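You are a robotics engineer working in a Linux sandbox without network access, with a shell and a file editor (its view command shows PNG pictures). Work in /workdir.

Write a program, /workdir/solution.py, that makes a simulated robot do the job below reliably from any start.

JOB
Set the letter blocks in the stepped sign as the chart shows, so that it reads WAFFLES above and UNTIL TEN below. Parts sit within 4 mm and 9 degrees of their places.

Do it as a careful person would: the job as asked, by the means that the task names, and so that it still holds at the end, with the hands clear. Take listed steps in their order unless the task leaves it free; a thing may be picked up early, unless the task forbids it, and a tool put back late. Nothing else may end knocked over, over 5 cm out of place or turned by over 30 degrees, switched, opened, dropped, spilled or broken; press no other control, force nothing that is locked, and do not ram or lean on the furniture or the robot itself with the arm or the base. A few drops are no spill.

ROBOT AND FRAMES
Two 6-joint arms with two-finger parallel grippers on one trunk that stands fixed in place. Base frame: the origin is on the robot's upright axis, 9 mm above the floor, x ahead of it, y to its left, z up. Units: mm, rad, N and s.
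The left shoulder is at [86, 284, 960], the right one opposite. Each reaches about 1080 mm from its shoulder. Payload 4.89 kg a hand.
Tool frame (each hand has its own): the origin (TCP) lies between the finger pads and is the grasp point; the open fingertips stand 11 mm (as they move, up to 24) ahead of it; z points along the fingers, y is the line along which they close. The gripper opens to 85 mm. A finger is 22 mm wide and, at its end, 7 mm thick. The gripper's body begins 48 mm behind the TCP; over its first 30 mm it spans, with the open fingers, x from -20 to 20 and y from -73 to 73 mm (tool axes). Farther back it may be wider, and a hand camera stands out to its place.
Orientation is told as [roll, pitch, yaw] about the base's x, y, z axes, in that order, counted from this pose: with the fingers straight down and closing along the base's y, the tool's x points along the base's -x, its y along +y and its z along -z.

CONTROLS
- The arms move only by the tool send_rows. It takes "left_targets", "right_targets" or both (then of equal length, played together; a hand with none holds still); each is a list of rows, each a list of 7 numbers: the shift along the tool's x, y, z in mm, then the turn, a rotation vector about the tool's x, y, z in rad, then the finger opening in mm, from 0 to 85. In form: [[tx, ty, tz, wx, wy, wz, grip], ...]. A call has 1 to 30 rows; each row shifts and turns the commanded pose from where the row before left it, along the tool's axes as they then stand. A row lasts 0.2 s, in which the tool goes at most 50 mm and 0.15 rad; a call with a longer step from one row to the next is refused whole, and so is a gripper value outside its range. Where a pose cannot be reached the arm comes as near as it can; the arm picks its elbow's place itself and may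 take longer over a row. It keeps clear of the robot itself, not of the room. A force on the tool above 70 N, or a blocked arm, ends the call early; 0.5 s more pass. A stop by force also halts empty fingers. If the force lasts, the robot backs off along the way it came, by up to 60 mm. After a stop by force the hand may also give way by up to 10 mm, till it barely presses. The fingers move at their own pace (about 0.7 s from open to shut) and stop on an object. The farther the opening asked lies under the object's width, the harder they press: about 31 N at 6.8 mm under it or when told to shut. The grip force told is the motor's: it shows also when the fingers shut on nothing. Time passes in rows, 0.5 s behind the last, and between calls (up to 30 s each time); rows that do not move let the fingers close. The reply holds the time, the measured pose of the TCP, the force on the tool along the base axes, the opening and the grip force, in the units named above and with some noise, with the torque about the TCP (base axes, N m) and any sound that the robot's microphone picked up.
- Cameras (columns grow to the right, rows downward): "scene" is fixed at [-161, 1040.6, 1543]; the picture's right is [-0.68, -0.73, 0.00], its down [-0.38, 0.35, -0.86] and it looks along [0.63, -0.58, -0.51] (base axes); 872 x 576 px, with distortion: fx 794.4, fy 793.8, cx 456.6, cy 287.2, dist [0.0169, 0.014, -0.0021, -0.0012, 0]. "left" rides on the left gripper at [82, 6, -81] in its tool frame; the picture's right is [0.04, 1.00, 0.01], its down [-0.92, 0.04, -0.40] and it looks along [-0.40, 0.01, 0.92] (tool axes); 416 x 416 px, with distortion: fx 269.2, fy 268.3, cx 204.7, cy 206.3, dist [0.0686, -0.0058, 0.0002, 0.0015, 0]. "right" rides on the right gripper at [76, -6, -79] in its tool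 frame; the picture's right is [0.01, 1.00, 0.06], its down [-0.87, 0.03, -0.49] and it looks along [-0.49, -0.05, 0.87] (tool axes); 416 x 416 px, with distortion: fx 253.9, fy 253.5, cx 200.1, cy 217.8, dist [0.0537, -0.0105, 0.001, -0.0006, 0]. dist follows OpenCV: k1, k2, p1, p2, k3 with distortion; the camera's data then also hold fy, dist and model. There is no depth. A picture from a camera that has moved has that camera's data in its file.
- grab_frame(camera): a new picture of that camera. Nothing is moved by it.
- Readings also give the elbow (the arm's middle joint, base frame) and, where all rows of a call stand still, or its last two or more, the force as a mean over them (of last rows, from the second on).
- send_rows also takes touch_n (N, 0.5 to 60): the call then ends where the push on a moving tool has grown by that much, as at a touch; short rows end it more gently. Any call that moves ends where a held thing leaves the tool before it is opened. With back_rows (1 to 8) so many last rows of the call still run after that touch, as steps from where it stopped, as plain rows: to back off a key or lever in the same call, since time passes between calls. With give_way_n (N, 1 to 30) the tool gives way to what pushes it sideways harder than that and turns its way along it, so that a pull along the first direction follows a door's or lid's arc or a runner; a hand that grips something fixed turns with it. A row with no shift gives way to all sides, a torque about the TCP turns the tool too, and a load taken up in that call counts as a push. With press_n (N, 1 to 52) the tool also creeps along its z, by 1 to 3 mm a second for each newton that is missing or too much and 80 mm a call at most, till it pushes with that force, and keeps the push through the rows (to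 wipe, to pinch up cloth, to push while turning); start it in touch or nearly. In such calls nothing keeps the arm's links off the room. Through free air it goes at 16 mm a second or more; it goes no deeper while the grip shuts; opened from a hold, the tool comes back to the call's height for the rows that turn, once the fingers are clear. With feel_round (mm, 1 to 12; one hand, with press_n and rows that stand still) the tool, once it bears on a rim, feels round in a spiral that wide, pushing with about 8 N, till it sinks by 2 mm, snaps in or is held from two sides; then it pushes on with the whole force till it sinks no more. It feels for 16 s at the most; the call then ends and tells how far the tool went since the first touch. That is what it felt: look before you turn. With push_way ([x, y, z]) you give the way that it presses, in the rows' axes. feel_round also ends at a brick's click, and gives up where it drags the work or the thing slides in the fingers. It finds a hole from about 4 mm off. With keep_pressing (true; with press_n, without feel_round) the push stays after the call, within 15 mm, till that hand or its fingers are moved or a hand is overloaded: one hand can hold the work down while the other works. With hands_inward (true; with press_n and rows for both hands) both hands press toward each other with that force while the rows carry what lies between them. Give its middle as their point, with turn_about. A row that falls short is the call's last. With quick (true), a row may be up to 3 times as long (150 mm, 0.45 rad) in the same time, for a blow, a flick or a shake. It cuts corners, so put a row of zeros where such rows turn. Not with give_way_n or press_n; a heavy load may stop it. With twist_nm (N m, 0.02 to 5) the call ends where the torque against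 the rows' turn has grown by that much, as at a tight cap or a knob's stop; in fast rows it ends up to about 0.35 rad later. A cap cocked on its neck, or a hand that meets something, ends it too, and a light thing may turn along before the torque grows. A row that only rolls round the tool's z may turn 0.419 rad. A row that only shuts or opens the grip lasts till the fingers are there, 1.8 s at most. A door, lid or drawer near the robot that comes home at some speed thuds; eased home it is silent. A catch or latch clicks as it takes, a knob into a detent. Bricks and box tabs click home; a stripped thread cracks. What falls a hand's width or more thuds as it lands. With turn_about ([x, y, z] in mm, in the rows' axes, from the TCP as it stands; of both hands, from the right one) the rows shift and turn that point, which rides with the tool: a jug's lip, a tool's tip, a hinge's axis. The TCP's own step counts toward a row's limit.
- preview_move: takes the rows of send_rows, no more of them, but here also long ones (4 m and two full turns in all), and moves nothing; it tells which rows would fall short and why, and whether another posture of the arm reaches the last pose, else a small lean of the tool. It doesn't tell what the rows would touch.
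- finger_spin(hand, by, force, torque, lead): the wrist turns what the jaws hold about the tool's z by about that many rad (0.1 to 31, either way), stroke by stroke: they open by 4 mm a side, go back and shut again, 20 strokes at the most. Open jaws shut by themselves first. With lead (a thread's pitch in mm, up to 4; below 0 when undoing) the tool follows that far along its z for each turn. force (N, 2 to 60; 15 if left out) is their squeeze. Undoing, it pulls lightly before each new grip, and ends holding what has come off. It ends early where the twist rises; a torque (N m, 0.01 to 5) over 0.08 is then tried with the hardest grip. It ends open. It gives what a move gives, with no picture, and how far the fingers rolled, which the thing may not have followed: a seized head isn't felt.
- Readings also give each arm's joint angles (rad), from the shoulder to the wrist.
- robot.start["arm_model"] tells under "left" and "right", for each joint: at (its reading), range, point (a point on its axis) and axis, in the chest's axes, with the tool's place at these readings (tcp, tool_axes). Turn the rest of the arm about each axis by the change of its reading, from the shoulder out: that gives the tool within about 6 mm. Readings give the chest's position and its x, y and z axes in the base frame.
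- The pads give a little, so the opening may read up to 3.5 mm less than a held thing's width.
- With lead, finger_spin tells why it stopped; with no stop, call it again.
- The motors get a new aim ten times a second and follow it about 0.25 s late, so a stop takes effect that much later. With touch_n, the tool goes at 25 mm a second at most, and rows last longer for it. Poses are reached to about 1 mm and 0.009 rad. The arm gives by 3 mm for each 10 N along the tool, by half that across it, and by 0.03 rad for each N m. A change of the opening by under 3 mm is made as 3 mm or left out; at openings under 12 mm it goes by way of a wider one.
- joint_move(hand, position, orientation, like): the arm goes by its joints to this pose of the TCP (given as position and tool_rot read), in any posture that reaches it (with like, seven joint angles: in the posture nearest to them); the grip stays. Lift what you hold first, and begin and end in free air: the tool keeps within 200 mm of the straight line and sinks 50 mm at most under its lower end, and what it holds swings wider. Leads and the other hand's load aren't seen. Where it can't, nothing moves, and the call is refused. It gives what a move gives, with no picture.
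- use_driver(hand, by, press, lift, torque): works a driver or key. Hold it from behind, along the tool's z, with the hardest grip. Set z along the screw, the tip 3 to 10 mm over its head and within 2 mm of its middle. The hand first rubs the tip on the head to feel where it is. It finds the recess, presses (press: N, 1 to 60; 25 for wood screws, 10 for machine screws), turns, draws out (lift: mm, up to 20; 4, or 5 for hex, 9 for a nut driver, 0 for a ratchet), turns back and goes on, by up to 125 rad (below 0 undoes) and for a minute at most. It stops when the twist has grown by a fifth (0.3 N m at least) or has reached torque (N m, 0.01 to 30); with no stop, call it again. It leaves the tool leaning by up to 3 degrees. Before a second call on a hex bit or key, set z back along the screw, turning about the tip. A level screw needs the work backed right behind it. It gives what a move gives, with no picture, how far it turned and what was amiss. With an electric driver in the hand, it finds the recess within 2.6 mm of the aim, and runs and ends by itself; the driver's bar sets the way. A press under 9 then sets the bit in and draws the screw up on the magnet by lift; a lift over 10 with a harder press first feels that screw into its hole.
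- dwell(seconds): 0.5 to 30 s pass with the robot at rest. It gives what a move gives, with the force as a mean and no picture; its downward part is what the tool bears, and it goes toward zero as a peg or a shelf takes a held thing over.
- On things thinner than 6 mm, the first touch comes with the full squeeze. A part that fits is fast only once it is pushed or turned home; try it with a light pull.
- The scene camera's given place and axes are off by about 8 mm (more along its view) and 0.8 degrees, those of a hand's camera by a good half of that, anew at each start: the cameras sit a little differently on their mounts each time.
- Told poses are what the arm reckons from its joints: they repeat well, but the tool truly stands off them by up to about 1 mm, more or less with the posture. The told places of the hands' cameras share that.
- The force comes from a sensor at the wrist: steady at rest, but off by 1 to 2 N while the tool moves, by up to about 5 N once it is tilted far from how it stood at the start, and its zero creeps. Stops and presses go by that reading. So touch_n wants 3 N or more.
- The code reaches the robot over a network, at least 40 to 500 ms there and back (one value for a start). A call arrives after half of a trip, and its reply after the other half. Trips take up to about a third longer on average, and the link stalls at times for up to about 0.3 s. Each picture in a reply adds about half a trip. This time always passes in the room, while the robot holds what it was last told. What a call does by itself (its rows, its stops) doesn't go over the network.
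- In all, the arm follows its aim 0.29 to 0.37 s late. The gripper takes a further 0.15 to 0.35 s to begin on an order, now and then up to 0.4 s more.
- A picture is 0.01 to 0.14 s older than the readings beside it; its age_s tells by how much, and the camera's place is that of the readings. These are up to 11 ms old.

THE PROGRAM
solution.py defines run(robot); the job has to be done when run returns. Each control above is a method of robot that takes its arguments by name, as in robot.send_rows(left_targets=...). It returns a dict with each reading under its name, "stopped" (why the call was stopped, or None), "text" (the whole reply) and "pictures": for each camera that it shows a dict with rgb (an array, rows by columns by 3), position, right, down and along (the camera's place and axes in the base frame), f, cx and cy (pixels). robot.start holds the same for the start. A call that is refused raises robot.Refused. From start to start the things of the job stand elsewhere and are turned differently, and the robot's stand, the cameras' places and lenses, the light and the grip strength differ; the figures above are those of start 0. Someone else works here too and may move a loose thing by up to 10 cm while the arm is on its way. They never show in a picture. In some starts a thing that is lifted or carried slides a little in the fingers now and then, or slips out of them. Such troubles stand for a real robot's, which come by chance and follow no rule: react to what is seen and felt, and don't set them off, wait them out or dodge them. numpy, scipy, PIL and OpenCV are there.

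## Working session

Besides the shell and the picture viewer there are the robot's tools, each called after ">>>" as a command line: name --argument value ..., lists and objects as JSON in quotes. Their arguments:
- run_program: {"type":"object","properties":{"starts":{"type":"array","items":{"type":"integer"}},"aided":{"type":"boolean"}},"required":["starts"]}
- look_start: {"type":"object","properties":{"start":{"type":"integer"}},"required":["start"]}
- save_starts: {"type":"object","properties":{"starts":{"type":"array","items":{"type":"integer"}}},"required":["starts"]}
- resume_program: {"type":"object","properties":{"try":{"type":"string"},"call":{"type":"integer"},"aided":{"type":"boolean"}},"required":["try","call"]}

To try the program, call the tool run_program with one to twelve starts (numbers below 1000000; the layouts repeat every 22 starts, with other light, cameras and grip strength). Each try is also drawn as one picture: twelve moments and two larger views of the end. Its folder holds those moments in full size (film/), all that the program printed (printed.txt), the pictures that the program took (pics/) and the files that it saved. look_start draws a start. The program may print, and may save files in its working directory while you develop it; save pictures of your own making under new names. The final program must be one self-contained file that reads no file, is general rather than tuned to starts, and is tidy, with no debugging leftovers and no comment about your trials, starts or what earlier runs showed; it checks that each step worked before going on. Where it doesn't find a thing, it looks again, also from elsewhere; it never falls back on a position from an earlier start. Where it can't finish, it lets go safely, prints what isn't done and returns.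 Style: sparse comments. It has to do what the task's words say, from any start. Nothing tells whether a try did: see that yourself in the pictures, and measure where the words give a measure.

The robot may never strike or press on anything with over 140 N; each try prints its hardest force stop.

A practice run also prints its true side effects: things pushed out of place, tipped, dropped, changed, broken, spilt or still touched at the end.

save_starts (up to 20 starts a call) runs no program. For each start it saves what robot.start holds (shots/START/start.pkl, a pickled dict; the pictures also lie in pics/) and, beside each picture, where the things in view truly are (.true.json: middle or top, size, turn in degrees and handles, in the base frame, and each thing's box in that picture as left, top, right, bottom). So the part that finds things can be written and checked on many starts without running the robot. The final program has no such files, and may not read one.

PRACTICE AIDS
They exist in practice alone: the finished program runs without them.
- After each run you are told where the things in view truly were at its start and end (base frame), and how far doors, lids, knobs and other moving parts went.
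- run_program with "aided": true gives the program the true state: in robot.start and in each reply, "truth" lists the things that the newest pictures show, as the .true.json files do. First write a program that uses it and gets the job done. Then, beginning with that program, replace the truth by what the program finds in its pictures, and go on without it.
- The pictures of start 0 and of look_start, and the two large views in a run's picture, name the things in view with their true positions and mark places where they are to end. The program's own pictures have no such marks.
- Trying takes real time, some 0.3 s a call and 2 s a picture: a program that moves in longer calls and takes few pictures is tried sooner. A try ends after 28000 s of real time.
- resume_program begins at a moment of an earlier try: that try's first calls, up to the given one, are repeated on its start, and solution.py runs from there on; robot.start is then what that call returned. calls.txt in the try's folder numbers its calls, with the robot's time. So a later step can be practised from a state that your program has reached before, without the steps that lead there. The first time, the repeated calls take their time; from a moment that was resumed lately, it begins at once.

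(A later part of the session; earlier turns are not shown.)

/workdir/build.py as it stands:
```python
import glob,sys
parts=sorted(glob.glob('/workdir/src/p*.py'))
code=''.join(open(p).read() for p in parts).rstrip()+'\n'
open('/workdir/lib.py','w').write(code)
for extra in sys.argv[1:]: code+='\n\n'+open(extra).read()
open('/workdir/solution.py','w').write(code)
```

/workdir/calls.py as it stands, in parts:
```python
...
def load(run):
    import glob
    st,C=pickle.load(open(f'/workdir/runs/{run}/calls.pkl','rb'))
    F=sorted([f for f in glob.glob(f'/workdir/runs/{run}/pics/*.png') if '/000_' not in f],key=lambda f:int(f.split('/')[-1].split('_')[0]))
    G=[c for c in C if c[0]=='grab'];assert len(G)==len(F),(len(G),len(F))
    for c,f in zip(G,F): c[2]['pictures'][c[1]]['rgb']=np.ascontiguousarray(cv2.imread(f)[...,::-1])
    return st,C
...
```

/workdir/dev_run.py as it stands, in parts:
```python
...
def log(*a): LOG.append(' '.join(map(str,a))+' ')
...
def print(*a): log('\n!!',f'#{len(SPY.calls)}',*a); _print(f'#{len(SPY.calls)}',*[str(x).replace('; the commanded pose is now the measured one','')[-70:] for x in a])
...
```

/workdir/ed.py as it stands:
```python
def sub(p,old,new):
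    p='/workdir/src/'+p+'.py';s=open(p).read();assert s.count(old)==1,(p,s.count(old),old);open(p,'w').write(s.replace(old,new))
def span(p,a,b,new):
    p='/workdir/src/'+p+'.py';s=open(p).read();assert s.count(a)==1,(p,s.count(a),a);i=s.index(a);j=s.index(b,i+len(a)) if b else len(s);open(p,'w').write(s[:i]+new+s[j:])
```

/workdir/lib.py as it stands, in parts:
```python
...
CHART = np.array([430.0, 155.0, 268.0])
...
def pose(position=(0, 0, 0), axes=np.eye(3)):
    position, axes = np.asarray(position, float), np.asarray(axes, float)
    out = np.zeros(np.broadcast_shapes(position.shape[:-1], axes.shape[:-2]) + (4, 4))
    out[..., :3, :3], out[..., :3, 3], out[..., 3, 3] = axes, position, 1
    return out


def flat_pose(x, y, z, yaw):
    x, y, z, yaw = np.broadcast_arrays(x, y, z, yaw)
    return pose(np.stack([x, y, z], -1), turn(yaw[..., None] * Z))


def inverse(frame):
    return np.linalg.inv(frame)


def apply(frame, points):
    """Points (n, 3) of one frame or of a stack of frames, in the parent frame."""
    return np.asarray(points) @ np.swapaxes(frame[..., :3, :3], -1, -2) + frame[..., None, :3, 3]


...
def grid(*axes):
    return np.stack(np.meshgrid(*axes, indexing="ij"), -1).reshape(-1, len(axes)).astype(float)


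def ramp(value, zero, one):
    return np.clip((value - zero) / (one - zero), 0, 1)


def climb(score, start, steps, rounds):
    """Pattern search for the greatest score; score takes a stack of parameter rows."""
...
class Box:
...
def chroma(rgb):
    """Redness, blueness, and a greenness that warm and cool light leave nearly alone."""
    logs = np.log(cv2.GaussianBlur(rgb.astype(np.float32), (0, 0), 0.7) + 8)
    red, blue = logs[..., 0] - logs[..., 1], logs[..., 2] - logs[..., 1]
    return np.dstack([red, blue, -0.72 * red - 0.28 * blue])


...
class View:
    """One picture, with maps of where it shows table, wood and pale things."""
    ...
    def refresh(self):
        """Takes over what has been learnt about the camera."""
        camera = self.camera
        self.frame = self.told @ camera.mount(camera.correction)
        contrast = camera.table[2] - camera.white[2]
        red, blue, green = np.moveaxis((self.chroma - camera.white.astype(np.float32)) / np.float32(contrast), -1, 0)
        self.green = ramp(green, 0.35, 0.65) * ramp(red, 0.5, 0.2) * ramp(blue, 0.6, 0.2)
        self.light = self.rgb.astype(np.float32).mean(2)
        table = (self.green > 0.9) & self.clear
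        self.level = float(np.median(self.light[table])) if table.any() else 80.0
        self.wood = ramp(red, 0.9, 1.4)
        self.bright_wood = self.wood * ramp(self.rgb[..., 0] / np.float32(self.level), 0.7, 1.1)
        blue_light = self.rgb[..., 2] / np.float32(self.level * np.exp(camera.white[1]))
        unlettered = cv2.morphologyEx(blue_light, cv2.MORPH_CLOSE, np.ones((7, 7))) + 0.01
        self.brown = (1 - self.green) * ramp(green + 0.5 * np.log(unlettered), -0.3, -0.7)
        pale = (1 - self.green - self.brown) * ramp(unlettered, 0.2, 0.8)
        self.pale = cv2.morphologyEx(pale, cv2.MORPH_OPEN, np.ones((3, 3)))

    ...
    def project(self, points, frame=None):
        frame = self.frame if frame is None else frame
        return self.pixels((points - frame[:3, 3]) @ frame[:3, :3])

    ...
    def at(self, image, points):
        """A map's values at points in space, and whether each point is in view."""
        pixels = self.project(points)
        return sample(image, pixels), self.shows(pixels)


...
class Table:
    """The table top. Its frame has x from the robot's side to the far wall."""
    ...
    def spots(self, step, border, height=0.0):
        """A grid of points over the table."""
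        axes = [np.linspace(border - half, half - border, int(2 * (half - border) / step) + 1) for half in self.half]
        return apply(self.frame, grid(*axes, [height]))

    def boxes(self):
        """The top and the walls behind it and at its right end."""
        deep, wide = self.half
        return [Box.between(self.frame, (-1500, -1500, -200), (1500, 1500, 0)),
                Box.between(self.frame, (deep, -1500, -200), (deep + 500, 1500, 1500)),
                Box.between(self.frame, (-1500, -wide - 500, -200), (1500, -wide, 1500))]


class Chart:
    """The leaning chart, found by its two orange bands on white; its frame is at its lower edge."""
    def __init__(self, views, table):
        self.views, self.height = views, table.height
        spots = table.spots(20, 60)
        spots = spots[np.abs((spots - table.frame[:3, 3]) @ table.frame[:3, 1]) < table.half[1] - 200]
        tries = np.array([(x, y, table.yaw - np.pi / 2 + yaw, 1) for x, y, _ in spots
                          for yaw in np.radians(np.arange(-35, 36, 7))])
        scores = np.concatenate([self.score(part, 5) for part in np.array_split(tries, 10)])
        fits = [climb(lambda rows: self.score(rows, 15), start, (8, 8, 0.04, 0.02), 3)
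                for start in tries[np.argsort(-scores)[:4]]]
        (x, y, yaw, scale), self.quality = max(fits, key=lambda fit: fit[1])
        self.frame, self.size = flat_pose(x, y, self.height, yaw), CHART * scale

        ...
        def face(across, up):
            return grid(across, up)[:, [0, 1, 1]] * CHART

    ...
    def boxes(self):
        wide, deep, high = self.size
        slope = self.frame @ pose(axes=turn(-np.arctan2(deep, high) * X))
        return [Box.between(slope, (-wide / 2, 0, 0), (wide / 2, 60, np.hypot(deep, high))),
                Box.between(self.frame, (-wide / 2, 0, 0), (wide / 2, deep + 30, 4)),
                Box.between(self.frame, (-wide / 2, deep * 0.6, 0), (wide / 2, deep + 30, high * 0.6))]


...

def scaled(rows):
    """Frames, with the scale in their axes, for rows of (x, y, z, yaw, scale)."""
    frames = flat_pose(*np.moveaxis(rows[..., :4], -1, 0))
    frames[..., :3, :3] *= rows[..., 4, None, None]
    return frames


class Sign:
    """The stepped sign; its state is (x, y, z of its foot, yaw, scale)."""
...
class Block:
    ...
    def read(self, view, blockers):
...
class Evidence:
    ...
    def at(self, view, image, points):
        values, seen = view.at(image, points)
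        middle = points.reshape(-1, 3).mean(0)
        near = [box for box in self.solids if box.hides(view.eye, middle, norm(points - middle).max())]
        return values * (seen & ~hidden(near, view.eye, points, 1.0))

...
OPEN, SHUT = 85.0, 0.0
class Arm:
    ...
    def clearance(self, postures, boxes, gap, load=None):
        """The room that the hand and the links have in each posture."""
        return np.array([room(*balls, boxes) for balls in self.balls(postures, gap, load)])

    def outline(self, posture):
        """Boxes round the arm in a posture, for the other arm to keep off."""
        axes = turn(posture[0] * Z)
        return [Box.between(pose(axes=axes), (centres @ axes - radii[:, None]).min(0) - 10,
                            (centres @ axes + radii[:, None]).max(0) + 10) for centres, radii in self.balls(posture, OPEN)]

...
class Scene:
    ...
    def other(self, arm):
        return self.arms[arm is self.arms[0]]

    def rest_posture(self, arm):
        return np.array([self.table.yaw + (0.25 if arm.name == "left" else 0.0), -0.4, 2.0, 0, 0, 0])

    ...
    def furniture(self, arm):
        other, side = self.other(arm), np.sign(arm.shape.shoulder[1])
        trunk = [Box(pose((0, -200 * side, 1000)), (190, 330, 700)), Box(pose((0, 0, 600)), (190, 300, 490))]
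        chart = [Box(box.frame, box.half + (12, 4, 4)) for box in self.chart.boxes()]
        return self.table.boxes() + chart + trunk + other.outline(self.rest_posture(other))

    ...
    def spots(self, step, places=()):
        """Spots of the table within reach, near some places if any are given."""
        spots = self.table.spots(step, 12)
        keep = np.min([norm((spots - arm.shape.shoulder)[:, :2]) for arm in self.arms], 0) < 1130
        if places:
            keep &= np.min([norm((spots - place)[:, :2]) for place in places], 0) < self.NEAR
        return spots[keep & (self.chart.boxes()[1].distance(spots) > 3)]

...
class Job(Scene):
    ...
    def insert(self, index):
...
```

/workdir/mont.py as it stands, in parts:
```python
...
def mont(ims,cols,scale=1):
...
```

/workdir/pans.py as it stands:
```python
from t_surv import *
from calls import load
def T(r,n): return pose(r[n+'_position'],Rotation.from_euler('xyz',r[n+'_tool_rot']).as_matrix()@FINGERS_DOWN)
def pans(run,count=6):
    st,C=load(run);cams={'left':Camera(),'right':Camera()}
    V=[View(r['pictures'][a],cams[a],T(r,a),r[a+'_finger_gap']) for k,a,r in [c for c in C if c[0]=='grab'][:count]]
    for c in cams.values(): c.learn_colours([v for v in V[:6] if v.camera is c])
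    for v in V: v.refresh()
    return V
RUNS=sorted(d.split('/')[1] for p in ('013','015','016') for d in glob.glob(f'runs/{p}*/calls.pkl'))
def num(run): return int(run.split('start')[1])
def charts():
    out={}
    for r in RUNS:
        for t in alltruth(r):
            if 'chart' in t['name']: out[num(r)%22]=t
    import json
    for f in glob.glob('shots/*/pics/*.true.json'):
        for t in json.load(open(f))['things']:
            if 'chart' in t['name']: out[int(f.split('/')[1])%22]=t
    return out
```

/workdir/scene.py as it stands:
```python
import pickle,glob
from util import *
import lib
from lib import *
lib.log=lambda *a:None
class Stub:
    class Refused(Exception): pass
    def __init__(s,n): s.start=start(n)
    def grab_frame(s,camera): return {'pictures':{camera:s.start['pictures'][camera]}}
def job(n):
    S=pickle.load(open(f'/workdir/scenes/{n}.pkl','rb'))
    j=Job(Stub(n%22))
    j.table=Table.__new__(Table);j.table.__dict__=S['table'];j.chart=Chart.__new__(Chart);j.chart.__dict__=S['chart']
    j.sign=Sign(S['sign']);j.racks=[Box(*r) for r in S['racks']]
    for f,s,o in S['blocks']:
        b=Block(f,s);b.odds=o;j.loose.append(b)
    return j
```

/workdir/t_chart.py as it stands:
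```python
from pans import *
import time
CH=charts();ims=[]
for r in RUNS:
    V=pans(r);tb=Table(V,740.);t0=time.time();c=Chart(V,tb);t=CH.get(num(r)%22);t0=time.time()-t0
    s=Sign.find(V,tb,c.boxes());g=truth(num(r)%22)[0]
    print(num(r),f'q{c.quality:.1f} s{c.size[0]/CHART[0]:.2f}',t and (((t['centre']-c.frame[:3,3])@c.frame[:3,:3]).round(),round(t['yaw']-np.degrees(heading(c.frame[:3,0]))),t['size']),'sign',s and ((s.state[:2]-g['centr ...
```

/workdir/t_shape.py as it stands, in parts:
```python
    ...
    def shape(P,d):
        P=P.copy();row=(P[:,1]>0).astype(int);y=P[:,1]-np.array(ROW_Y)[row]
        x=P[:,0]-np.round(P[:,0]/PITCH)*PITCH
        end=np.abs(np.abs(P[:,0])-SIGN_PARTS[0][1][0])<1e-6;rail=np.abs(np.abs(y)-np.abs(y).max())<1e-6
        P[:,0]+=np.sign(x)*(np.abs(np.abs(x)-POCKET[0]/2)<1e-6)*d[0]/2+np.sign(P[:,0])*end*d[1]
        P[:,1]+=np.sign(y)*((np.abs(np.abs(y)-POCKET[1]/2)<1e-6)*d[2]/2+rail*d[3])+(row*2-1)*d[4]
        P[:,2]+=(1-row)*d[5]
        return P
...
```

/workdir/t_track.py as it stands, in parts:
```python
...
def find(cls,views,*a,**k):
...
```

View /workdir/start0/pics/000_scene.png

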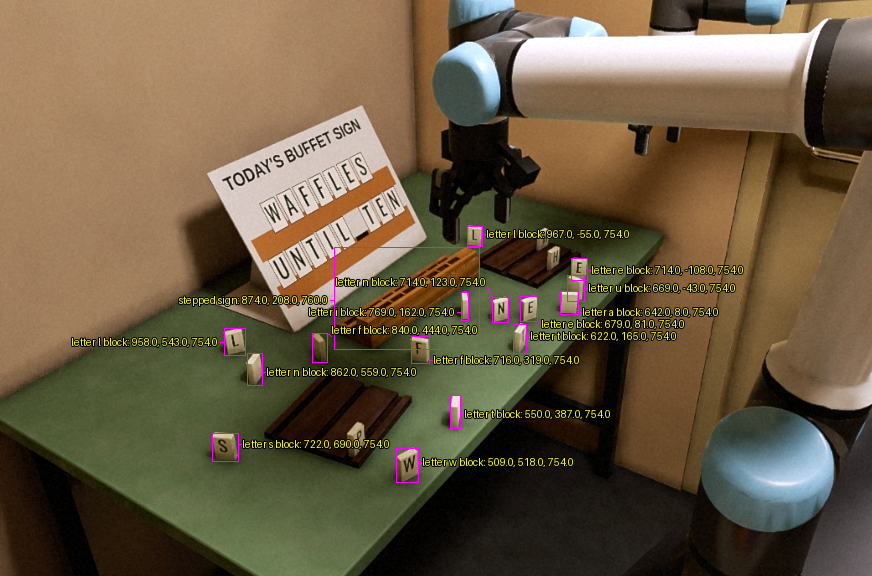

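View /workdir/runs/013_start6/film.png

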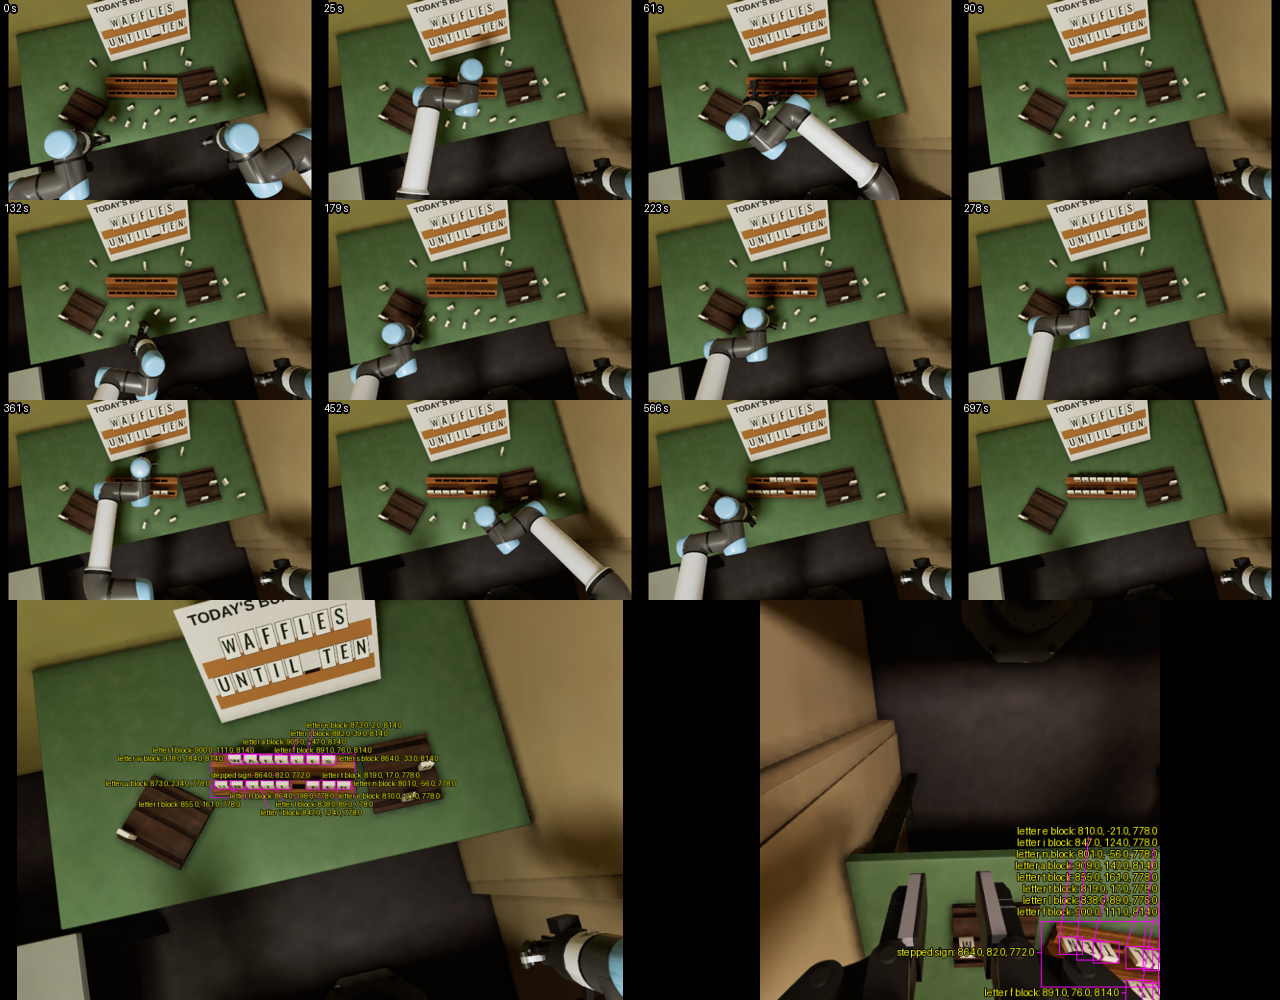

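```bash
cd /workdir && cat > tmp/a.py <<'E'
import sys;sys.path.insert(0,'/workdir')
from scene import *
j=job(112)
for arm in j.arms:
    side=np.sign(arm.shape.shoulder[1]);print(arm.name,arm.shape.offset,arm.shape.shoulder)
    for yaw in(-0.2,0,0.25,0.45,0.6):
        j.table.yaw=yaw;p=j.rest_posture(arm)[None]
        print(yaw,[arm.clearance(p,[b],OPEN).ravel().round() for b in (Box(pose((0,-200*side,1000)),(190,330,700)),Box(pose((0,-250*side,1000)),(190,280,700)),Box(pose((0,0,600)),(190,300,490)),*j.other(arm).outline(j.rest_posture(j.other(arm))))])
E
python3 tmp/a.py
python3 - <<'E'
import re
s=open('/workdir/pans.py').read()
s=s.replace("""    V=[View(r['pictures'][a],cams[a],T(r,a),r[a+'_finger_gap']) for k,a,r in [c for c in C if c[0]=='grab'][:count]]
""","""    V=[];last=st
    for k,a,r in C:
        if k=='send': last=r
        elif len(V)<count: V.append(View(r['pictures'][a],cams[a],T(last,a),last[a+'_finger_gap']))
""")
open('/workdir/pans.py','w').write(s)
E
python3 t_chart.py
```

```text
left -134.00311999999997 [ 59.9 420.  960. ]
-0.2 [array([40., 40.]), array([40., 40.]), array([40., 40.]), array([40., 40.]), array([40., 40.])]
0 [array([40., 38.]), array([40., 40.]), array([40., 40.]), array([40., 40.]), array([40., 40.])]
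0.25 [array([40., 12.]), array([40., 40.]), array([40., 40.]), array([40., 40.]), array([40., 40.])]
0.45 [array([40.,  0.]), array([40., 40.]), array([40., 40.]), array([40., 40.]), array([40., 40.])]
0.6 [array([40., -3.]), array([40., 40.]), array([40., 40.]), array([40., 40.]), array([40., 40.])]
right 134.03009999999998 [  59.9 -420.   960. ]
-0.2 [array([40., 40.]), array([40., 40.]), array([40., 40.]), array([40., 40.]), array([40., 40.])]
0 [array([40., 40.]), array([40., 40.]), array([40., 40.]), array([40., 40.]), array([40., 40.])]
0.25 [array([40., 40.]), array([40., 40.]), array([40., 40.]), array([40., 40.]), array([40., 40.])]
0.45 [array([40., 12.]), array([40., 40.]), array([40., 40.]), array([40., 40.]), array([40., 40.])]
0.6 [array([ 10., -27.]), array([35., 40.]), array([26., 40.]), array([40., 40.]), array([40., 40.])]
1 q3.3 s1.01 None sign (array([-2., -4.]), 0) 356.0 0.6s
12 q2.5 s0.92 (array([ -3., 102., 125.]), 0, [398.0, 183.0, 252.0]) sign (array([-11.,   2.]), 0) 350.0 0.6s
14 q1.8 s0.92 (array([ 13., 103., 120.]), 1, [389.0, 178.0, 246.0]) sign (array([-11.,   9.]), 0) 356.0 0.6s
6 q1.4 s1.04 None sign (array([2., 5.]), 2) 354.0 0.6s
110 q2.9 s1.04 None sign (array([-1., -3.]), 0) 334.0 0.6s
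111 q1.6 s1.02 None sign (array([ 2., -1.]), 0) 356.0 0.5s
112 q3.0 s1.03 None sign (array([ 7., -6.]), 0) 349.0 0.5s
113 q2.0 s0.99 None sign (array([-8.,  8.]), 1) 337.0 0.6s
114 q2.6 s1.04 None sign (array([-7.,  0.]), 0) 358.0 0.6s
115 q1.5 s1.01 None sign (array([-6.,  3.]), -1) 336.0 0.6s
116 q3.0 s1.02 None sign (array([-5., -1.]), 0) 354.0 0.6s
117 q2.0 s1.04 None sign (array([-2., -5.]), 0) 347.0 0.6s
118 q3.0 s0.96 None sign (array([ 9., -4.]), 0) 335.0 0.6s
119 q3.6 s0.98 None sign (array([1., 0.]), -1) 339.0 0.7s
124 q1.3 s1.00 (array([-30., 275., 120.]), 6, [389.0, 178.0, 246.0]) sign (array([-119.,    8.]), 176) 356.0 0.6s
```

```bash
cd /workdir && python3 - <<'E'
from ed import *
sub('p7_job',"Box(pose((0, -200 * side, 1000)), (190, 330, 700))","Box(pose((0, -250 * side, 1000)), (190, 280, 700))")
E
python3 build.py; cat > tmp/a.py <<'E'
import sys;sys.path.insert(0,'/workdir')
from pans import *
ims=[]
for r in ('015_start124','013_start6','015_start115'):
    V=pans(r)
    ims+=[v.rgb[...,::-1] for v in V]
    ims+=[np.uint8(255*np.dstack([(1 - v.wood) * (1 - v.green) * ramp(v.light / v.level, 0.6, 1.0),v.green*.6,v.bright_wood])) for v in V]
cv2.imwrite('tmp/m.png',mont(ims,6,.55))
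E
python3 tmp/a.py
```

```text
(no output)
```

View /workdir/tmp/m.png

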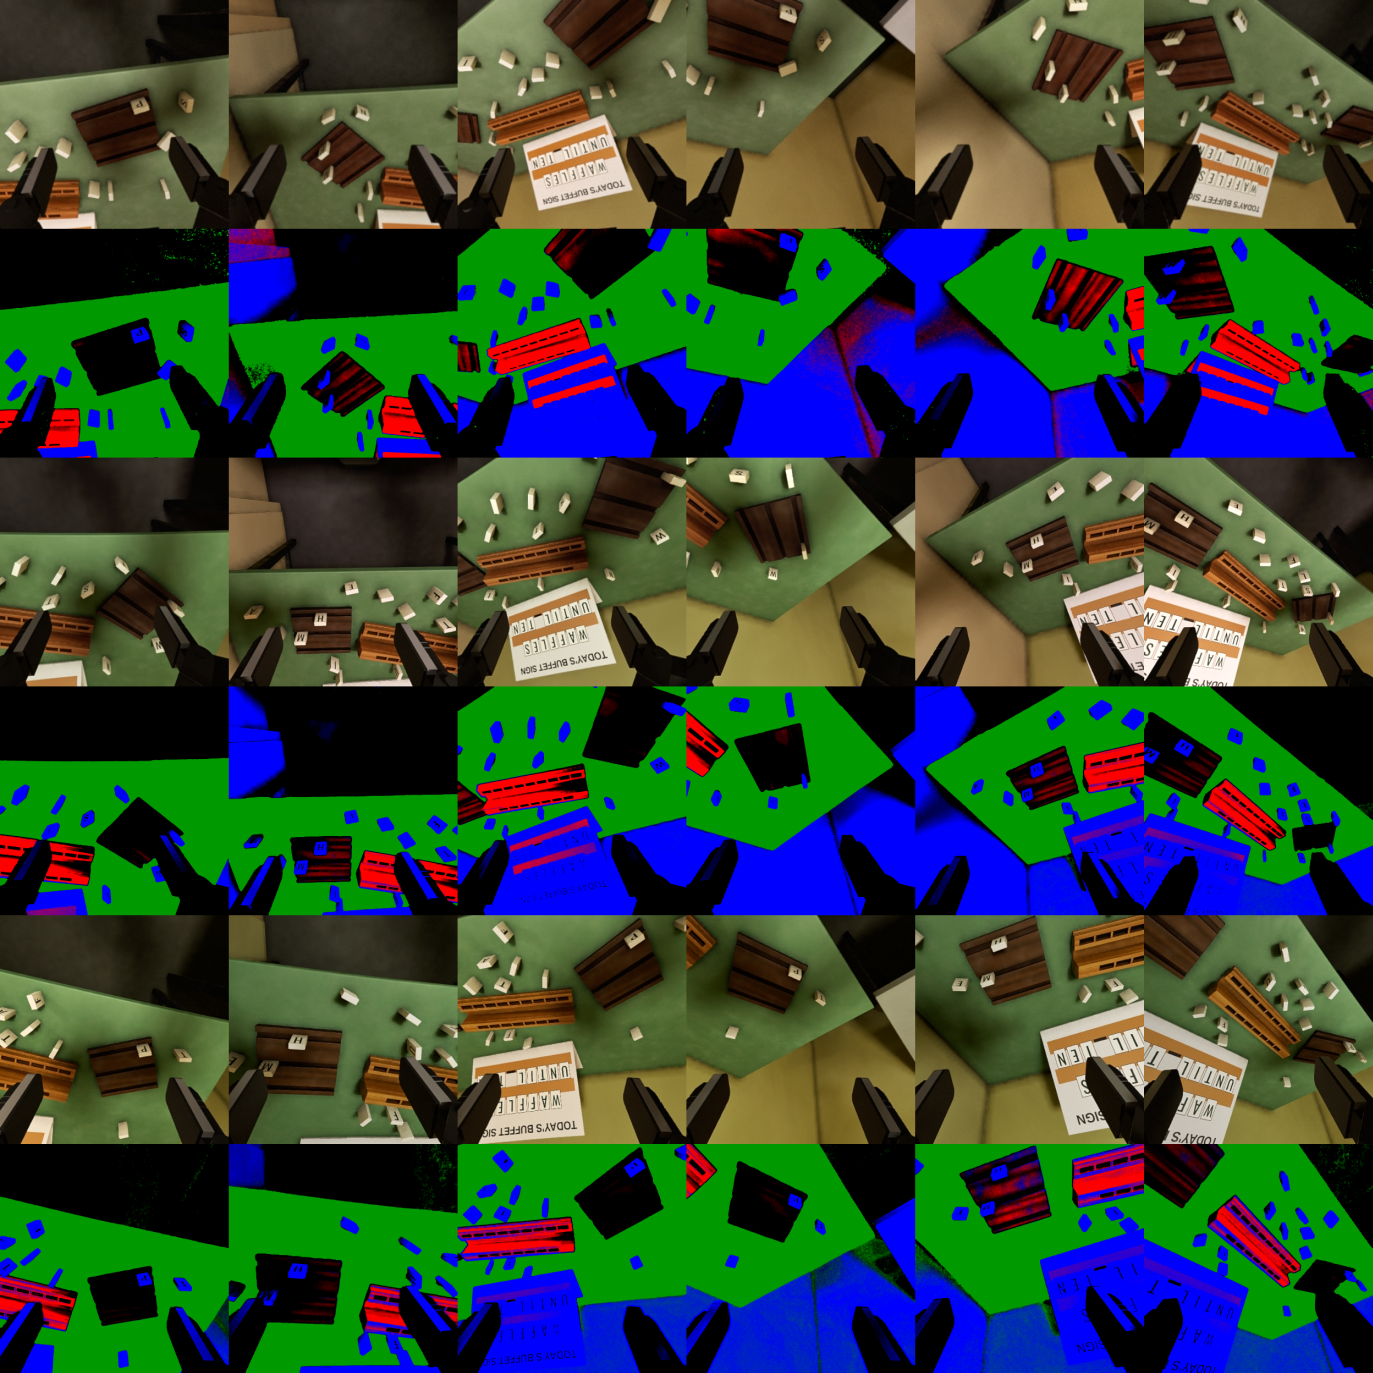

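```bash
cd /workdir && cat > tmp/a.py <<'E'
import sys;sys.path.insert(0,'/workdir')
from pans import *
np.set_printoptions(precision=2)
for r in RUNS:
    V=pans(r);tb=Table(V,740.);c=Chart(V,tb)
    if num(r)==124: c=c14
    if num(r)==14: c14=c
    along=np.linspace(-.44,.44,15);face=lambda a,u:apply(c.frame,grid(a,u)[:,[0,1,1]]*c.size)
    out=[]
    for v in V[2],V[5]:
        k=v.camera;f=(v.chroma-k.white)/(k.table[2]-k.white[2]);f[...,2]=v.light/v.level
        for P in (face(along,(.19,.49)),face(along,(.05,.8)),face(along,(1.15,))):
            val,seen=v.at(f,P);out.append(np.median(val[seen],0) if seen.any() else None)
    print(num(r),*out)
E
python3 tmp/a.py; grep -h -A8 '"name": "chart' shots/*/pics/*scene.true.json | head -20; python3 - <<'E'
import json,glob
S={}
for f in glob.glob('/workdir/shots/*/pics/*.true.json'):
    for t in json.load(open(f))['things']:
        if 'block' not in t['name'] and 'sign' not in t['name']: S[(int(f.split('/')[3])%22,t['name'])]=(t.get('centre'),t.get('size'),t.get('yaw'))
for k in sorted(S): 
    if 'chart' in k[1]: print(k,S[k])
print({k[1] for k in S})
E
```

```text
1 [ 1.65 -4.36  1.25] [ 0.12 -0.03  2.22] None [ 1.9  -3.45  1.28] [0.04 0.13 1.97] None
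12 [ 1.53 -3.49  1.25] [ 0.08 -0.07  1.89] None [ 1.72 -3.63  1.23] [ 0.04 -0.02  2.17] None
14 [ 1.84 -4.22  1.49] [0.04 0.02 2.59] None [ 1.51 -2.52  1.48] [-0.12 -0.4   1.56] None
6 [ 1.25 -1.82  1.51] [0.02 0.01 2.66] None [ 1.04 -1.73  1.43] [ 0.02 -0.01  2.27] None
110 [ 1.8  -4.14  1.44] [ 0.03 -0.03  2.38] None [ 1.69 -3.05  1.25] [ 0.01 -0.04  1.95] None
111 [ 1.23 -2.92  1.4 ] [-0.01  0.13  2.15] None [ 1.33 -2.43  1.36] [ 0.05 -0.01  2.13] None
112 [ 1.87 -2.39  1.38] [ 0.05 -0.03  2.25] None [ 1.91 -2.55  1.46] [ 0.03 -0.05  2.43] None
113 [ 2.47 -6.21  1.41] [ 0.07 -0.06  2.39] None [ 2.5  -4.3   1.56] [0.06 0.01 2.64] None
114 [ 2.8  -4.94  1.1 ] [ 0.11 -0.2   1.92] None [ 2.21 -3.84  1.32] [-0.15  0.27  2.05] None
115 [ 1.   -1.99  1.54] [ 0.03 -0.02  2.56] None [ 0.97 -1.91  1.37] [ 0.02 -0.02  2.27] None
116 [ 2.03 -3.3   1.41] [0.08 0.03 2.4 ] None [ 1.9  -3.22  1.41] [0.03 0.03 2.32] None
117 [ 1.39 -2.19  1.57] [ 0.02 -0.    2.53] None [ 1.27 -2.32  1.33] [ 0.01 -0.03  2.16] None
118 [ 2.05 -4.27  1.23] [ 0.16 -0.36  1.91] None [ 1.48 -1.92  1.32] [ 0.06 -0.62  1.37] None
119 [ 1.76 -3.05  1.36] [ 0.21 -0.4   1.93] None [ 1.89 -2.76  1.47] [0.02 0.18 2.28] None
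124 [ 1.84 -3.33  1.36] [ 0.01 -0.34  1.91] None [ 2.27 -3.49  1.29] [ 0.05 -0.06  2.13] None
set()
```

```bash
cd /workdir && cat > tmp/a.py <<'E'
import sys;sys.path.insert(0,'/workdir')
from pans import *
np.set_printoptions(precision=2)
for r in RUNS:
    V=pans(r);tb=Table(V,740.);c=Chart(V,tb)
    if num(r)==124: c=c14
    if num(r)==14: c14=c
    s=Sign.find(V,tb,c.boxes())
    along=np.linspace(-.44,.44,15);face=lambda a,u:apply(c.frame,grid(a,u)[:,[0,1,1]]*c.size)
    out=[]
    for VV in [V[0],V[2],V[3]],[V[1],V[4],V[5]]:
        k=VV[0].camera;R=lambda v:v.chroma[...,0]-k.white[0]
        allr=np.concatenate([R(v)[v.clear&(v.rgb[...,0]>60)] for v in VV]);w=np.percentile(allr,99)
        def at(P,f=R): return np.concatenate([a[b] for a,b in (v.at(f(v),P) for v in VV)])
        W=apply(scaled(s.state),Sign.WOOD)
        out+=[f'| c{k.table[2]-k.white[2]:.2f} w{w:.2f}',np.percentile(at(W),(15,50))/w,(np.median(at(face(along,(.19,.49))))/w).round(2),np.percentile(at(W,lambda v:v.rgb[...,0]/v.level),(20,50,80))]
    print(num(r),*out)
E
python3 tmp/a.py
```

```text
1 | c0.17 w0.50 [0.59 0.77] 0.56 [0.47 1.34 1.53] | c0.17 w0.67 [0.62 0.7 ] 0.48 [1.52 1.76 1.96]
12 | c0.19 w0.71 [0.58 0.71] 0.42 [1.2  1.51 1.74] | c0.23 w0.67 [0.67 0.79] 0.59 [0.56 1.55 1.98]
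14 | c0.19 w0.53 [0.72 0.79] 0.65 [1.91 2.09 2.21] | c0.18 w0.49 [0.74 0.95] 0.54 [1.49 1.66 1.86]
6 | c0.30 w0.65 [0.69 0.79] 0.58 [1.21 1.51 1.87] | c0.30 w0.62 [0.64 0.75] 0.51 [1.19 1.69 2.01]
110 | c0.20 w0.51 [0.61 0.87] 0.71 [1.11 1.76 2.04] | c0.19 w0.56 [0.67 0.78] 0.58 [1.36 1.6  1.81]
111 | c0.24 w0.71 [0.52 0.61] 0.4 [1.17 1.61 1.8 ] | c0.24 w0.63 [0.63 0.77] 0.5 [1.19 1.67 1.94]
112 | c0.19 w0.56 [0.78 0.85] 0.65 [1.3  1.66 1.83] | c0.22 w0.66 [0.76 0.85] 0.65 [1.61 1.96 2.18]
113 | c0.16 w0.65 [0.63 0.72] 0.61 [2.16 2.32 2.43] | c0.17 w0.66 [0.4  0.74] 0.63 [1.33 2.02 2.22]
114 | c0.15 w0.68 [0.61 0.73] 0.61 [1.08 1.46 1.87] | c0.12 w0.53 [0.21 0.65] 0.51 [1.03 1.52 1.8 ]
115 | c0.37 w0.59 [0.63 0.76] 0.62 [1.38 1.78 2.16] | c0.35 w0.56 [0.59 0.77] 0.61 [0.5  1.83 2.16]
116 | c0.20 w0.65 [0.64 0.73] 0.61 [1.39 1.76 2.02] | c0.19 w0.56 [0.68 0.76] 0.65 [1.4  1.83 2.08]
117 | c0.24 w0.81 [0.47 0.56] 0.36 [2.17 2.45 2.71] | c0.21 w0.50 [0.68 0.79] 0.54 [1.67 1.97 2.25]
118 | c0.20 w0.65 [0.65 0.75] 0.63 [1.07 1.48 1.77] | c0.19 w0.66 [0.2  0.93] 0.42 [0.82 0.94 1.24]
119 | c0.20 w0.58 [0.6  0.72] 0.58 [1.25 1.61 1.88] | c0.19 w0.56 [0.62 0.74] 0.65 [1.28 1.57 1.79]
124 | c0.19 w0.64 [0.73 0.79] 0.56 [1.45 1.8  1.95] | c0.20 w0.72 [0.72 0.79] 0.63 [1.47 1.62 1.79]
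```

```bash
cd /workdir && python3 - <<'E'
from ed import *
span('p2_view',"        contrast = camera.table[2] - camera.white[2]\n","        self.light = ",
"""        red, blue, green = np.moveaxis(self.chroma - camera.white.astype(np.float32), -1, 0)
        contrast = float(camera.table[2] - camera.white[2])
        self.green = ramp(green / contrast, 0.35, 0.65) * ramp(red, 0.1, 0.04) * ramp(blue, 0.12, 0.04)
""")
sub('p2_view',"self.wood = ramp(red, 0.9, 1.4)\n","self.paper = (1 - self.green) * ramp(red - blue, 0.35, 0.2) * ramp(self.light / self.level, 0.8, 1.2)\n        self.wood = ramp(red, 0.17, 0.27)\n")
sub('p2_view',"ramp(green + 0.5 * np.log(unlettered), -0.3, -0.7)","ramp(5 * green + 0.5 * np.log(unlettered), -0.3, -0.7)")
span('p3_room',"        tries = np.array([(x, y, table.yaw","    def boxes(self):\n        wide, deep, high",
"""        tries = np.array([(x, y, table.yaw - np.pi / 2 + yaw, 0.97) for x, y, _ in spots
                          for yaw in np.radians(np.arange(-36, 37, 6))])
        scores = np.concatenate([self.score(part, 5) for part in np.array_split(tries, 20)])
        fits = [climb(lambda rows: self.score(rows, 15), start, (8, 8, 0.04, 0.03), 3)
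                for start in tries[np.argsort(-scores)[:8]]]
        (x, y, yaw, scale), _ = max(fits, key=lambda fit: fit[1])
        self.frame, self.size = flat_pose(x, y, self.height, yaw), CHART * scale

    def score(self, rows, count):
        frames = scaled(np.insert(rows, 2, self.height, 1))
        along, sides = np.linspace(-0.46, 0.46, count), np.linspace(0.05, 0.95, count)

        def face(across, up):
            return grid(across, up)[:, [0, 1, 1]] * CHART

        bands = face(along, (0.145, 0.23, 0.445, 0.525))
        white = np.vstack([face(along, (0.015, 0.11, 0.75, 0.98)), face((-0.49, 0.49), sides)])
        around = np.vstack([grid(along * CHART[0], (-4, -14), [0]), face((-0.515, 0.515), sides), face(along, [1.03])])
        total = 0.0
        for view in self.views:
            for image, points, sign in ((view.bright_wood, bands, 1), (view.paper, white, 2), (view.paper, around, -1)):
                values, seen = view.at(image, apply(frames, points))
                total = total + sign * ((values - 0.5) * seen).mean(1)
        return total

""")
sub('p3_room',"spots = table.spots(20, 60)","spots = table.spots(16, 60)")
s='''def scaled(rows):
    """Frames, with the scale in their axes, for rows of (x, y, z, yaw, scale)."""
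    frames = flat_pose(*np.moveaxis(rows[..., :4], -1, 0))
    frames[..., :3, :3] *= rows[..., 4, None, None]
    return frames


'''
sub('p4_sign',s,'')
sub('p1_base','def inverse(frame):',s+'def inverse(frame):')
E
python3 build.py; sed -i 's/q{c.quality:.1f} /{c.frame[:2,3].round()} /' t_chart.py; sed -i "s/g\['size'\]\[0\],/g['size'][0],(tb.half*2).round(),/" t_chart.py; python3 t_chart.py
```

```text
1 [987. 305.] s0.89 None sign (array([-2.,  0.]), 0) 356.0 [ 727. 1219.] 1.5s
12 [967. 128.] s0.92 (array([ -4., 101., 125.]), 0, [398.0, 183.0, 252.0]) sign (array([-11.,   2.]), 0) 350.0 [ 701. 1182.] 1.4s
14 [1047.   78.] s0.86 (array([-11.,  93., 120.]), -2, [389.0, 178.0, 246.0]) sign (array([-12.,   9.]), 0) 356.0 [ 695. 1207.] 1.4s
6 [1063.    8.] s0.97 None sign (array([2., 5.]), 2) 354.0 [ 729. 1226.] 1.5s
110 [992. 214.] s1.04 None sign (array([-1., -3.]), 0) 334.0 [ 695. 1180.] 1.3s
111 [977. 324.] s1.01 None sign (array([ 2., -1.]), 0) 356.0 [ 718. 1206.] 1.4s
112 [1030.  110.] s1.01 None sign (array([-5.,  2.]), 0) 349.0 [ 701. 1198.] 1.5s
113 [1010.  243.] s0.99 None sign (array([-8.,  8.]), 1) 337.0 [ 716. 1187.] 1.3s
114 [844. 597.] s1.05 None sign (array([ 4., -1.]), -1) 358.0 [ 712. 1183.] 1.3s
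115 [1019. -217.] s0.99 None sign (array([-7.,  3.]), 0) 336.0 [ 710. 1192.] 1.2s
116 [1056.   -9.] s1.01 None sign (array([-5., -1.]), 0) 354.0 [ 703. 1185.] 1.3s
117 [1044.  197.] s0.91 None sign (array([-2., -5.]), 0) 347.0 [ 706. 1199.] 1.3s
118 [795. 572.] s0.96 None sign (array([ 3., -3.]), 1) 335.0 [ 716. 1177.] 1.3s
119 [785. 656.] s0.98 None sign (array([ 0., -0.]), 0) 339.0 [ 715. 1216.] 1.2s
124 [1051.   84.] s0.90 (array([ -7.,  88., 120.]), 0, [389.0, 178.0, 246.0]) sign (array([-16., -15.]), 0) 356.0 [ 719. 1205.] 1.3s
```

```bash
cd /workdir && cat > tmp/a.py <<'E'
import sys;sys.path.insert(0,'/workdir')
from pans import *
ims=[]
for r in ('013_start1','013_start6','015_start117','013_start14'):
    V=pans(r);c=Chart(V,Table(V,740.))
    for v in V[2],V[5]:
        a=v.rgb[...,::-1].copy();cv2.polylines(a,[np.int32(v.project(apply(c.frame,np.array([(-.5,0,0),(.5,0,0),(.5,1,1),(-.5,1,1)])*c.size)))],True,(0,0,255))
        ims+=[a[130:],np.uint8(255*np.dstack([v.paper,v.green*.6,v.bright_wood]))[130:]]
cv2.imwrite('tmp/m.png',mont(ims,4,.75))
E
python3 tmp/a.py
```

```text
(no output)
```

View /workdir/tmp/m.png

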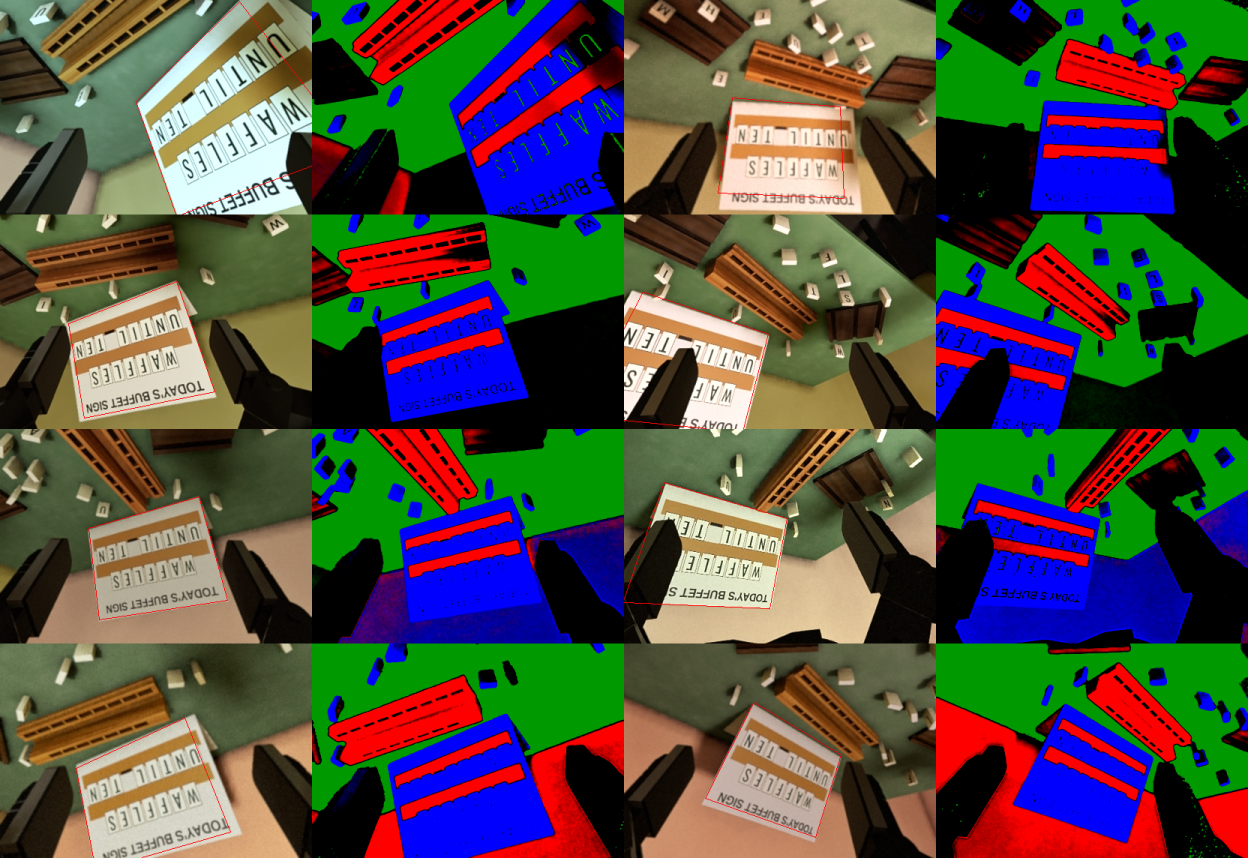

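```bash
cd /workdir && python3 - <<'E'
from ed import *
span('p3_room',"        fits = [climb(lambda rows: self.score(rows, 15)","        self.frame, self.size = flat_pose",
"""        around = grid(np.arange(-30, 31, 6), np.arange(-30, 31, 6), np.arange(-0.1, 0.11, 0.05), np.arange(-0.09, 0.1, 0.03))
        tries = tries[np.argmax(scores)] + around
        fits = [climb(self.score, start, (3, 3, 0.025, 0.015), 2) for start in tries[np.argsort(-self.score(tries))[:4]]]
        (x, y, yaw, scale), _ = max(fits, key=lambda fit: fit[1])
""")
sub('p3_room',"def score(self, rows, count):","def score(self, rows, count=15):")
E
python3 build.py; python3 t_chart.py; python3 tmp/a.py
```

```text
1 [989. 304.] s0.90 None sign (array([-2.,  0.]), 0) 356.0 [ 727. 1219.] 1.5s
12 [967. 127.] s0.92 (array([ -4., 101., 125.]), 0, [398.0, 183.0, 252.0]) sign (array([-11.,   2.]), 0) 350.0 [ 701. 1182.] 1.5s
14 [1046.   76.] s0.86 (array([-12.,  94., 120.]), -2, [389.0, 178.0, 246.0]) sign (array([-12.,   9.]), 0) 356.0 [ 695. 1207.] 1.5s
6 [1062.    9.] s0.97 None sign (array([2., 5.]), 2) 354.0 [ 729. 1226.] 1.6s
110 [992. 214.] s1.04 None sign (array([-1., -3.]), 0) 334.0 [ 695. 1180.] 1.5s
111 [978. 322.] s1.00 None sign (array([ 2., -1.]), 0) 356.0 [ 718. 1206.] 1.6s
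112 [1029.  110.] s1.01 None sign (array([-5.,  2.]), 0) 349.0 [ 701. 1198.] 1.8s
113 [1010.  243.] s0.98 None sign (array([-8.,  8.]), 1) 337.0 [ 716. 1187.] 1.6s
114 [844. 595.] s1.05 None sign (array([ 4., -1.]), -1) 358.0 [ 712. 1183.] 1.6s
115 [1019. -216.] s0.99 None sign (array([-7.,  3.]), 0) 336.0 [ 710. 1192.] 1.6s
116 [1055.   -9.] s1.02 None sign (array([-5., -1.]), 0) 354.0 [ 703. 1185.] 1.6s
117 [1044.  197.] s0.91 None sign (array([-2., -5.]), 0) 347.0 [ 706. 1199.] 1.5s
118 [796. 572.] s0.96 None sign (array([ 3., -3.]), 1) 335.0 [ 716. 1177.] 1.6s
119 [785. 656.] s0.98 None sign (array([ 0., -0.]), 0) 339.0 [ 715. 1216.] 1.5s
124 [1050.   84.] s0.90 (array([ -7.,  89., 120.]), 0, [389.0, 178.0, 246.0]) sign (array([-16., -15.]), 0) 356.0 [ 719. 1205.] 1.4s
```

View /workdir/tmp/m.png

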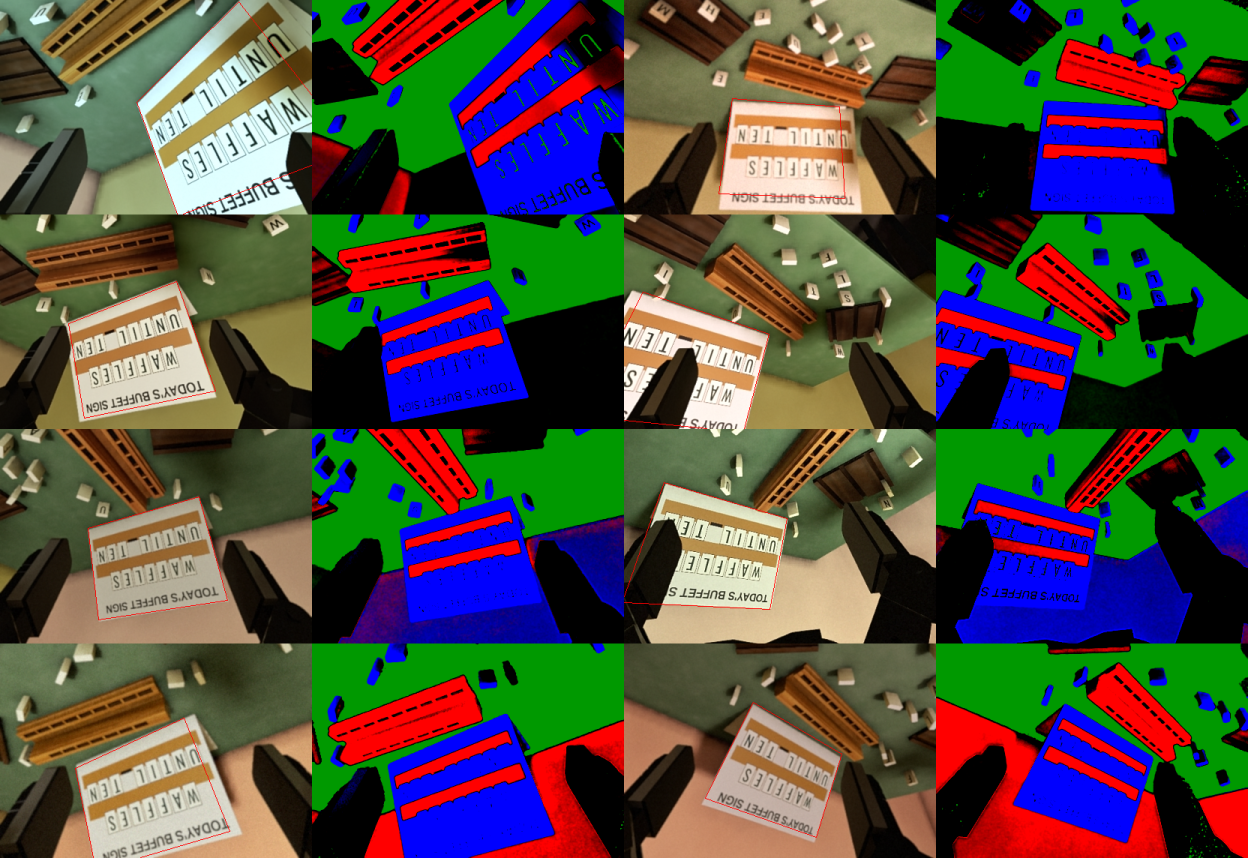

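```bash
cd /workdir && python3 - <<'E'
from ed import *
span('p3_room',"        bands = face(along,","        return total",
"""        def rim(outward):
            return np.vstack([face(along, [*-outward, *1 + outward]), face([*-0.5 - outward, *0.5 + outward], sides)])

        bands, white = face(along, (0.145, 0.23, 0.445, 0.525)), face(along, (0.1, 0.34, 0.6, 0.75))
        steps = np.array([0.008, 0.022, 0.05])
        total = 0.0
        for view in self.views:
            for image, points, sign in ((view.bright_wood, bands, 1), (view.paper, white, 1),
                                        (view.paper, rim(-steps), 2), (view.paper, rim(steps), -2)):
                values, seen = view.at(image, apply(frames, points))
                total = total + sign * ((values - 0.5) * seen).mean(1)
""")
sub('p3_room',"self.score(part, 5)","self.score(part, 3)")
sub('p3_room',"count=15","count=9")
E
python3 build.py; python3 t_chart.py; python3 tmp/a.py
```

```text
1 [983. 318.] s1.01 None sign (array([-2.,  0.]), 0) 356.0 [ 727. 1219.] 2.0s
12 [970. 130.] s0.92 (array([ -1.,  98., 125.]), 0, [398.0, 183.0, 252.0]) sign (array([-11.,   2.]), 0) 350.0 [ 701. 1182.] 2.0s
14 [1048.   78.] s0.88 (array([-11.,  92., 120.]), -1, [389.0, 178.0, 246.0]) sign (array([-12.,   9.]), 0) 356.0 [ 695. 1207.] 1.9s
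6 [1055.   -6.] s1.03 None sign (array([2., 5.]), 2) 354.0 [ 729. 1226.] 2.0s
110 [994. 216.] s1.04 None sign (array([-1., -3.]), 0) 334.0 [ 695. 1180.] 1.6s
111 [979. 325.] s1.00 None sign (array([ 2., -1.]), 0) 356.0 [ 718. 1206.] 1.9s
112 [1028.  113.] s1.04 None sign (array([-5.,  2.]), 0) 349.0 [ 701. 1198.] 2.2s
113 [1012.  242.] s1.01 None sign (array([-8.,  8.]), 1) 337.0 [ 716. 1187.] 2.2s
114 [844. 596.] s1.05 None sign (array([ 4., -1.]), -1) 358.0 [ 712. 1183.] 2.1s
115 [1017. -216.] s1.01 None sign (array([-7.,  3.]), 0) 336.0 [ 710. 1192.] 2.2s
116 [1055.  -10.] s1.01 None sign (array([-5., -1.]), 0) 354.0 [ 703. 1185.] 2.1s
117 [1021.   48.] s1.10 None sign (array([-2., -5.]), 0) 347.0 [ 706. 1199.] 2.1s
118 [796. 572.] s0.97 None sign (array([ 3., -3.]), 1) 335.0 [ 716. 1177.] 1.9s
119 [785. 656.] s0.98 None sign (array([ 0., -0.]), 0) 339.0 [ 715. 1216.] 2.1s
124 [1045.   84.] s0.89 (array([ -6.,  94., 120.]), -1, [389.0, 178.0, 246.0]) sign (array([-16., -15.]), 0) 356.0 [ 719. 1205.] 2.0s
```

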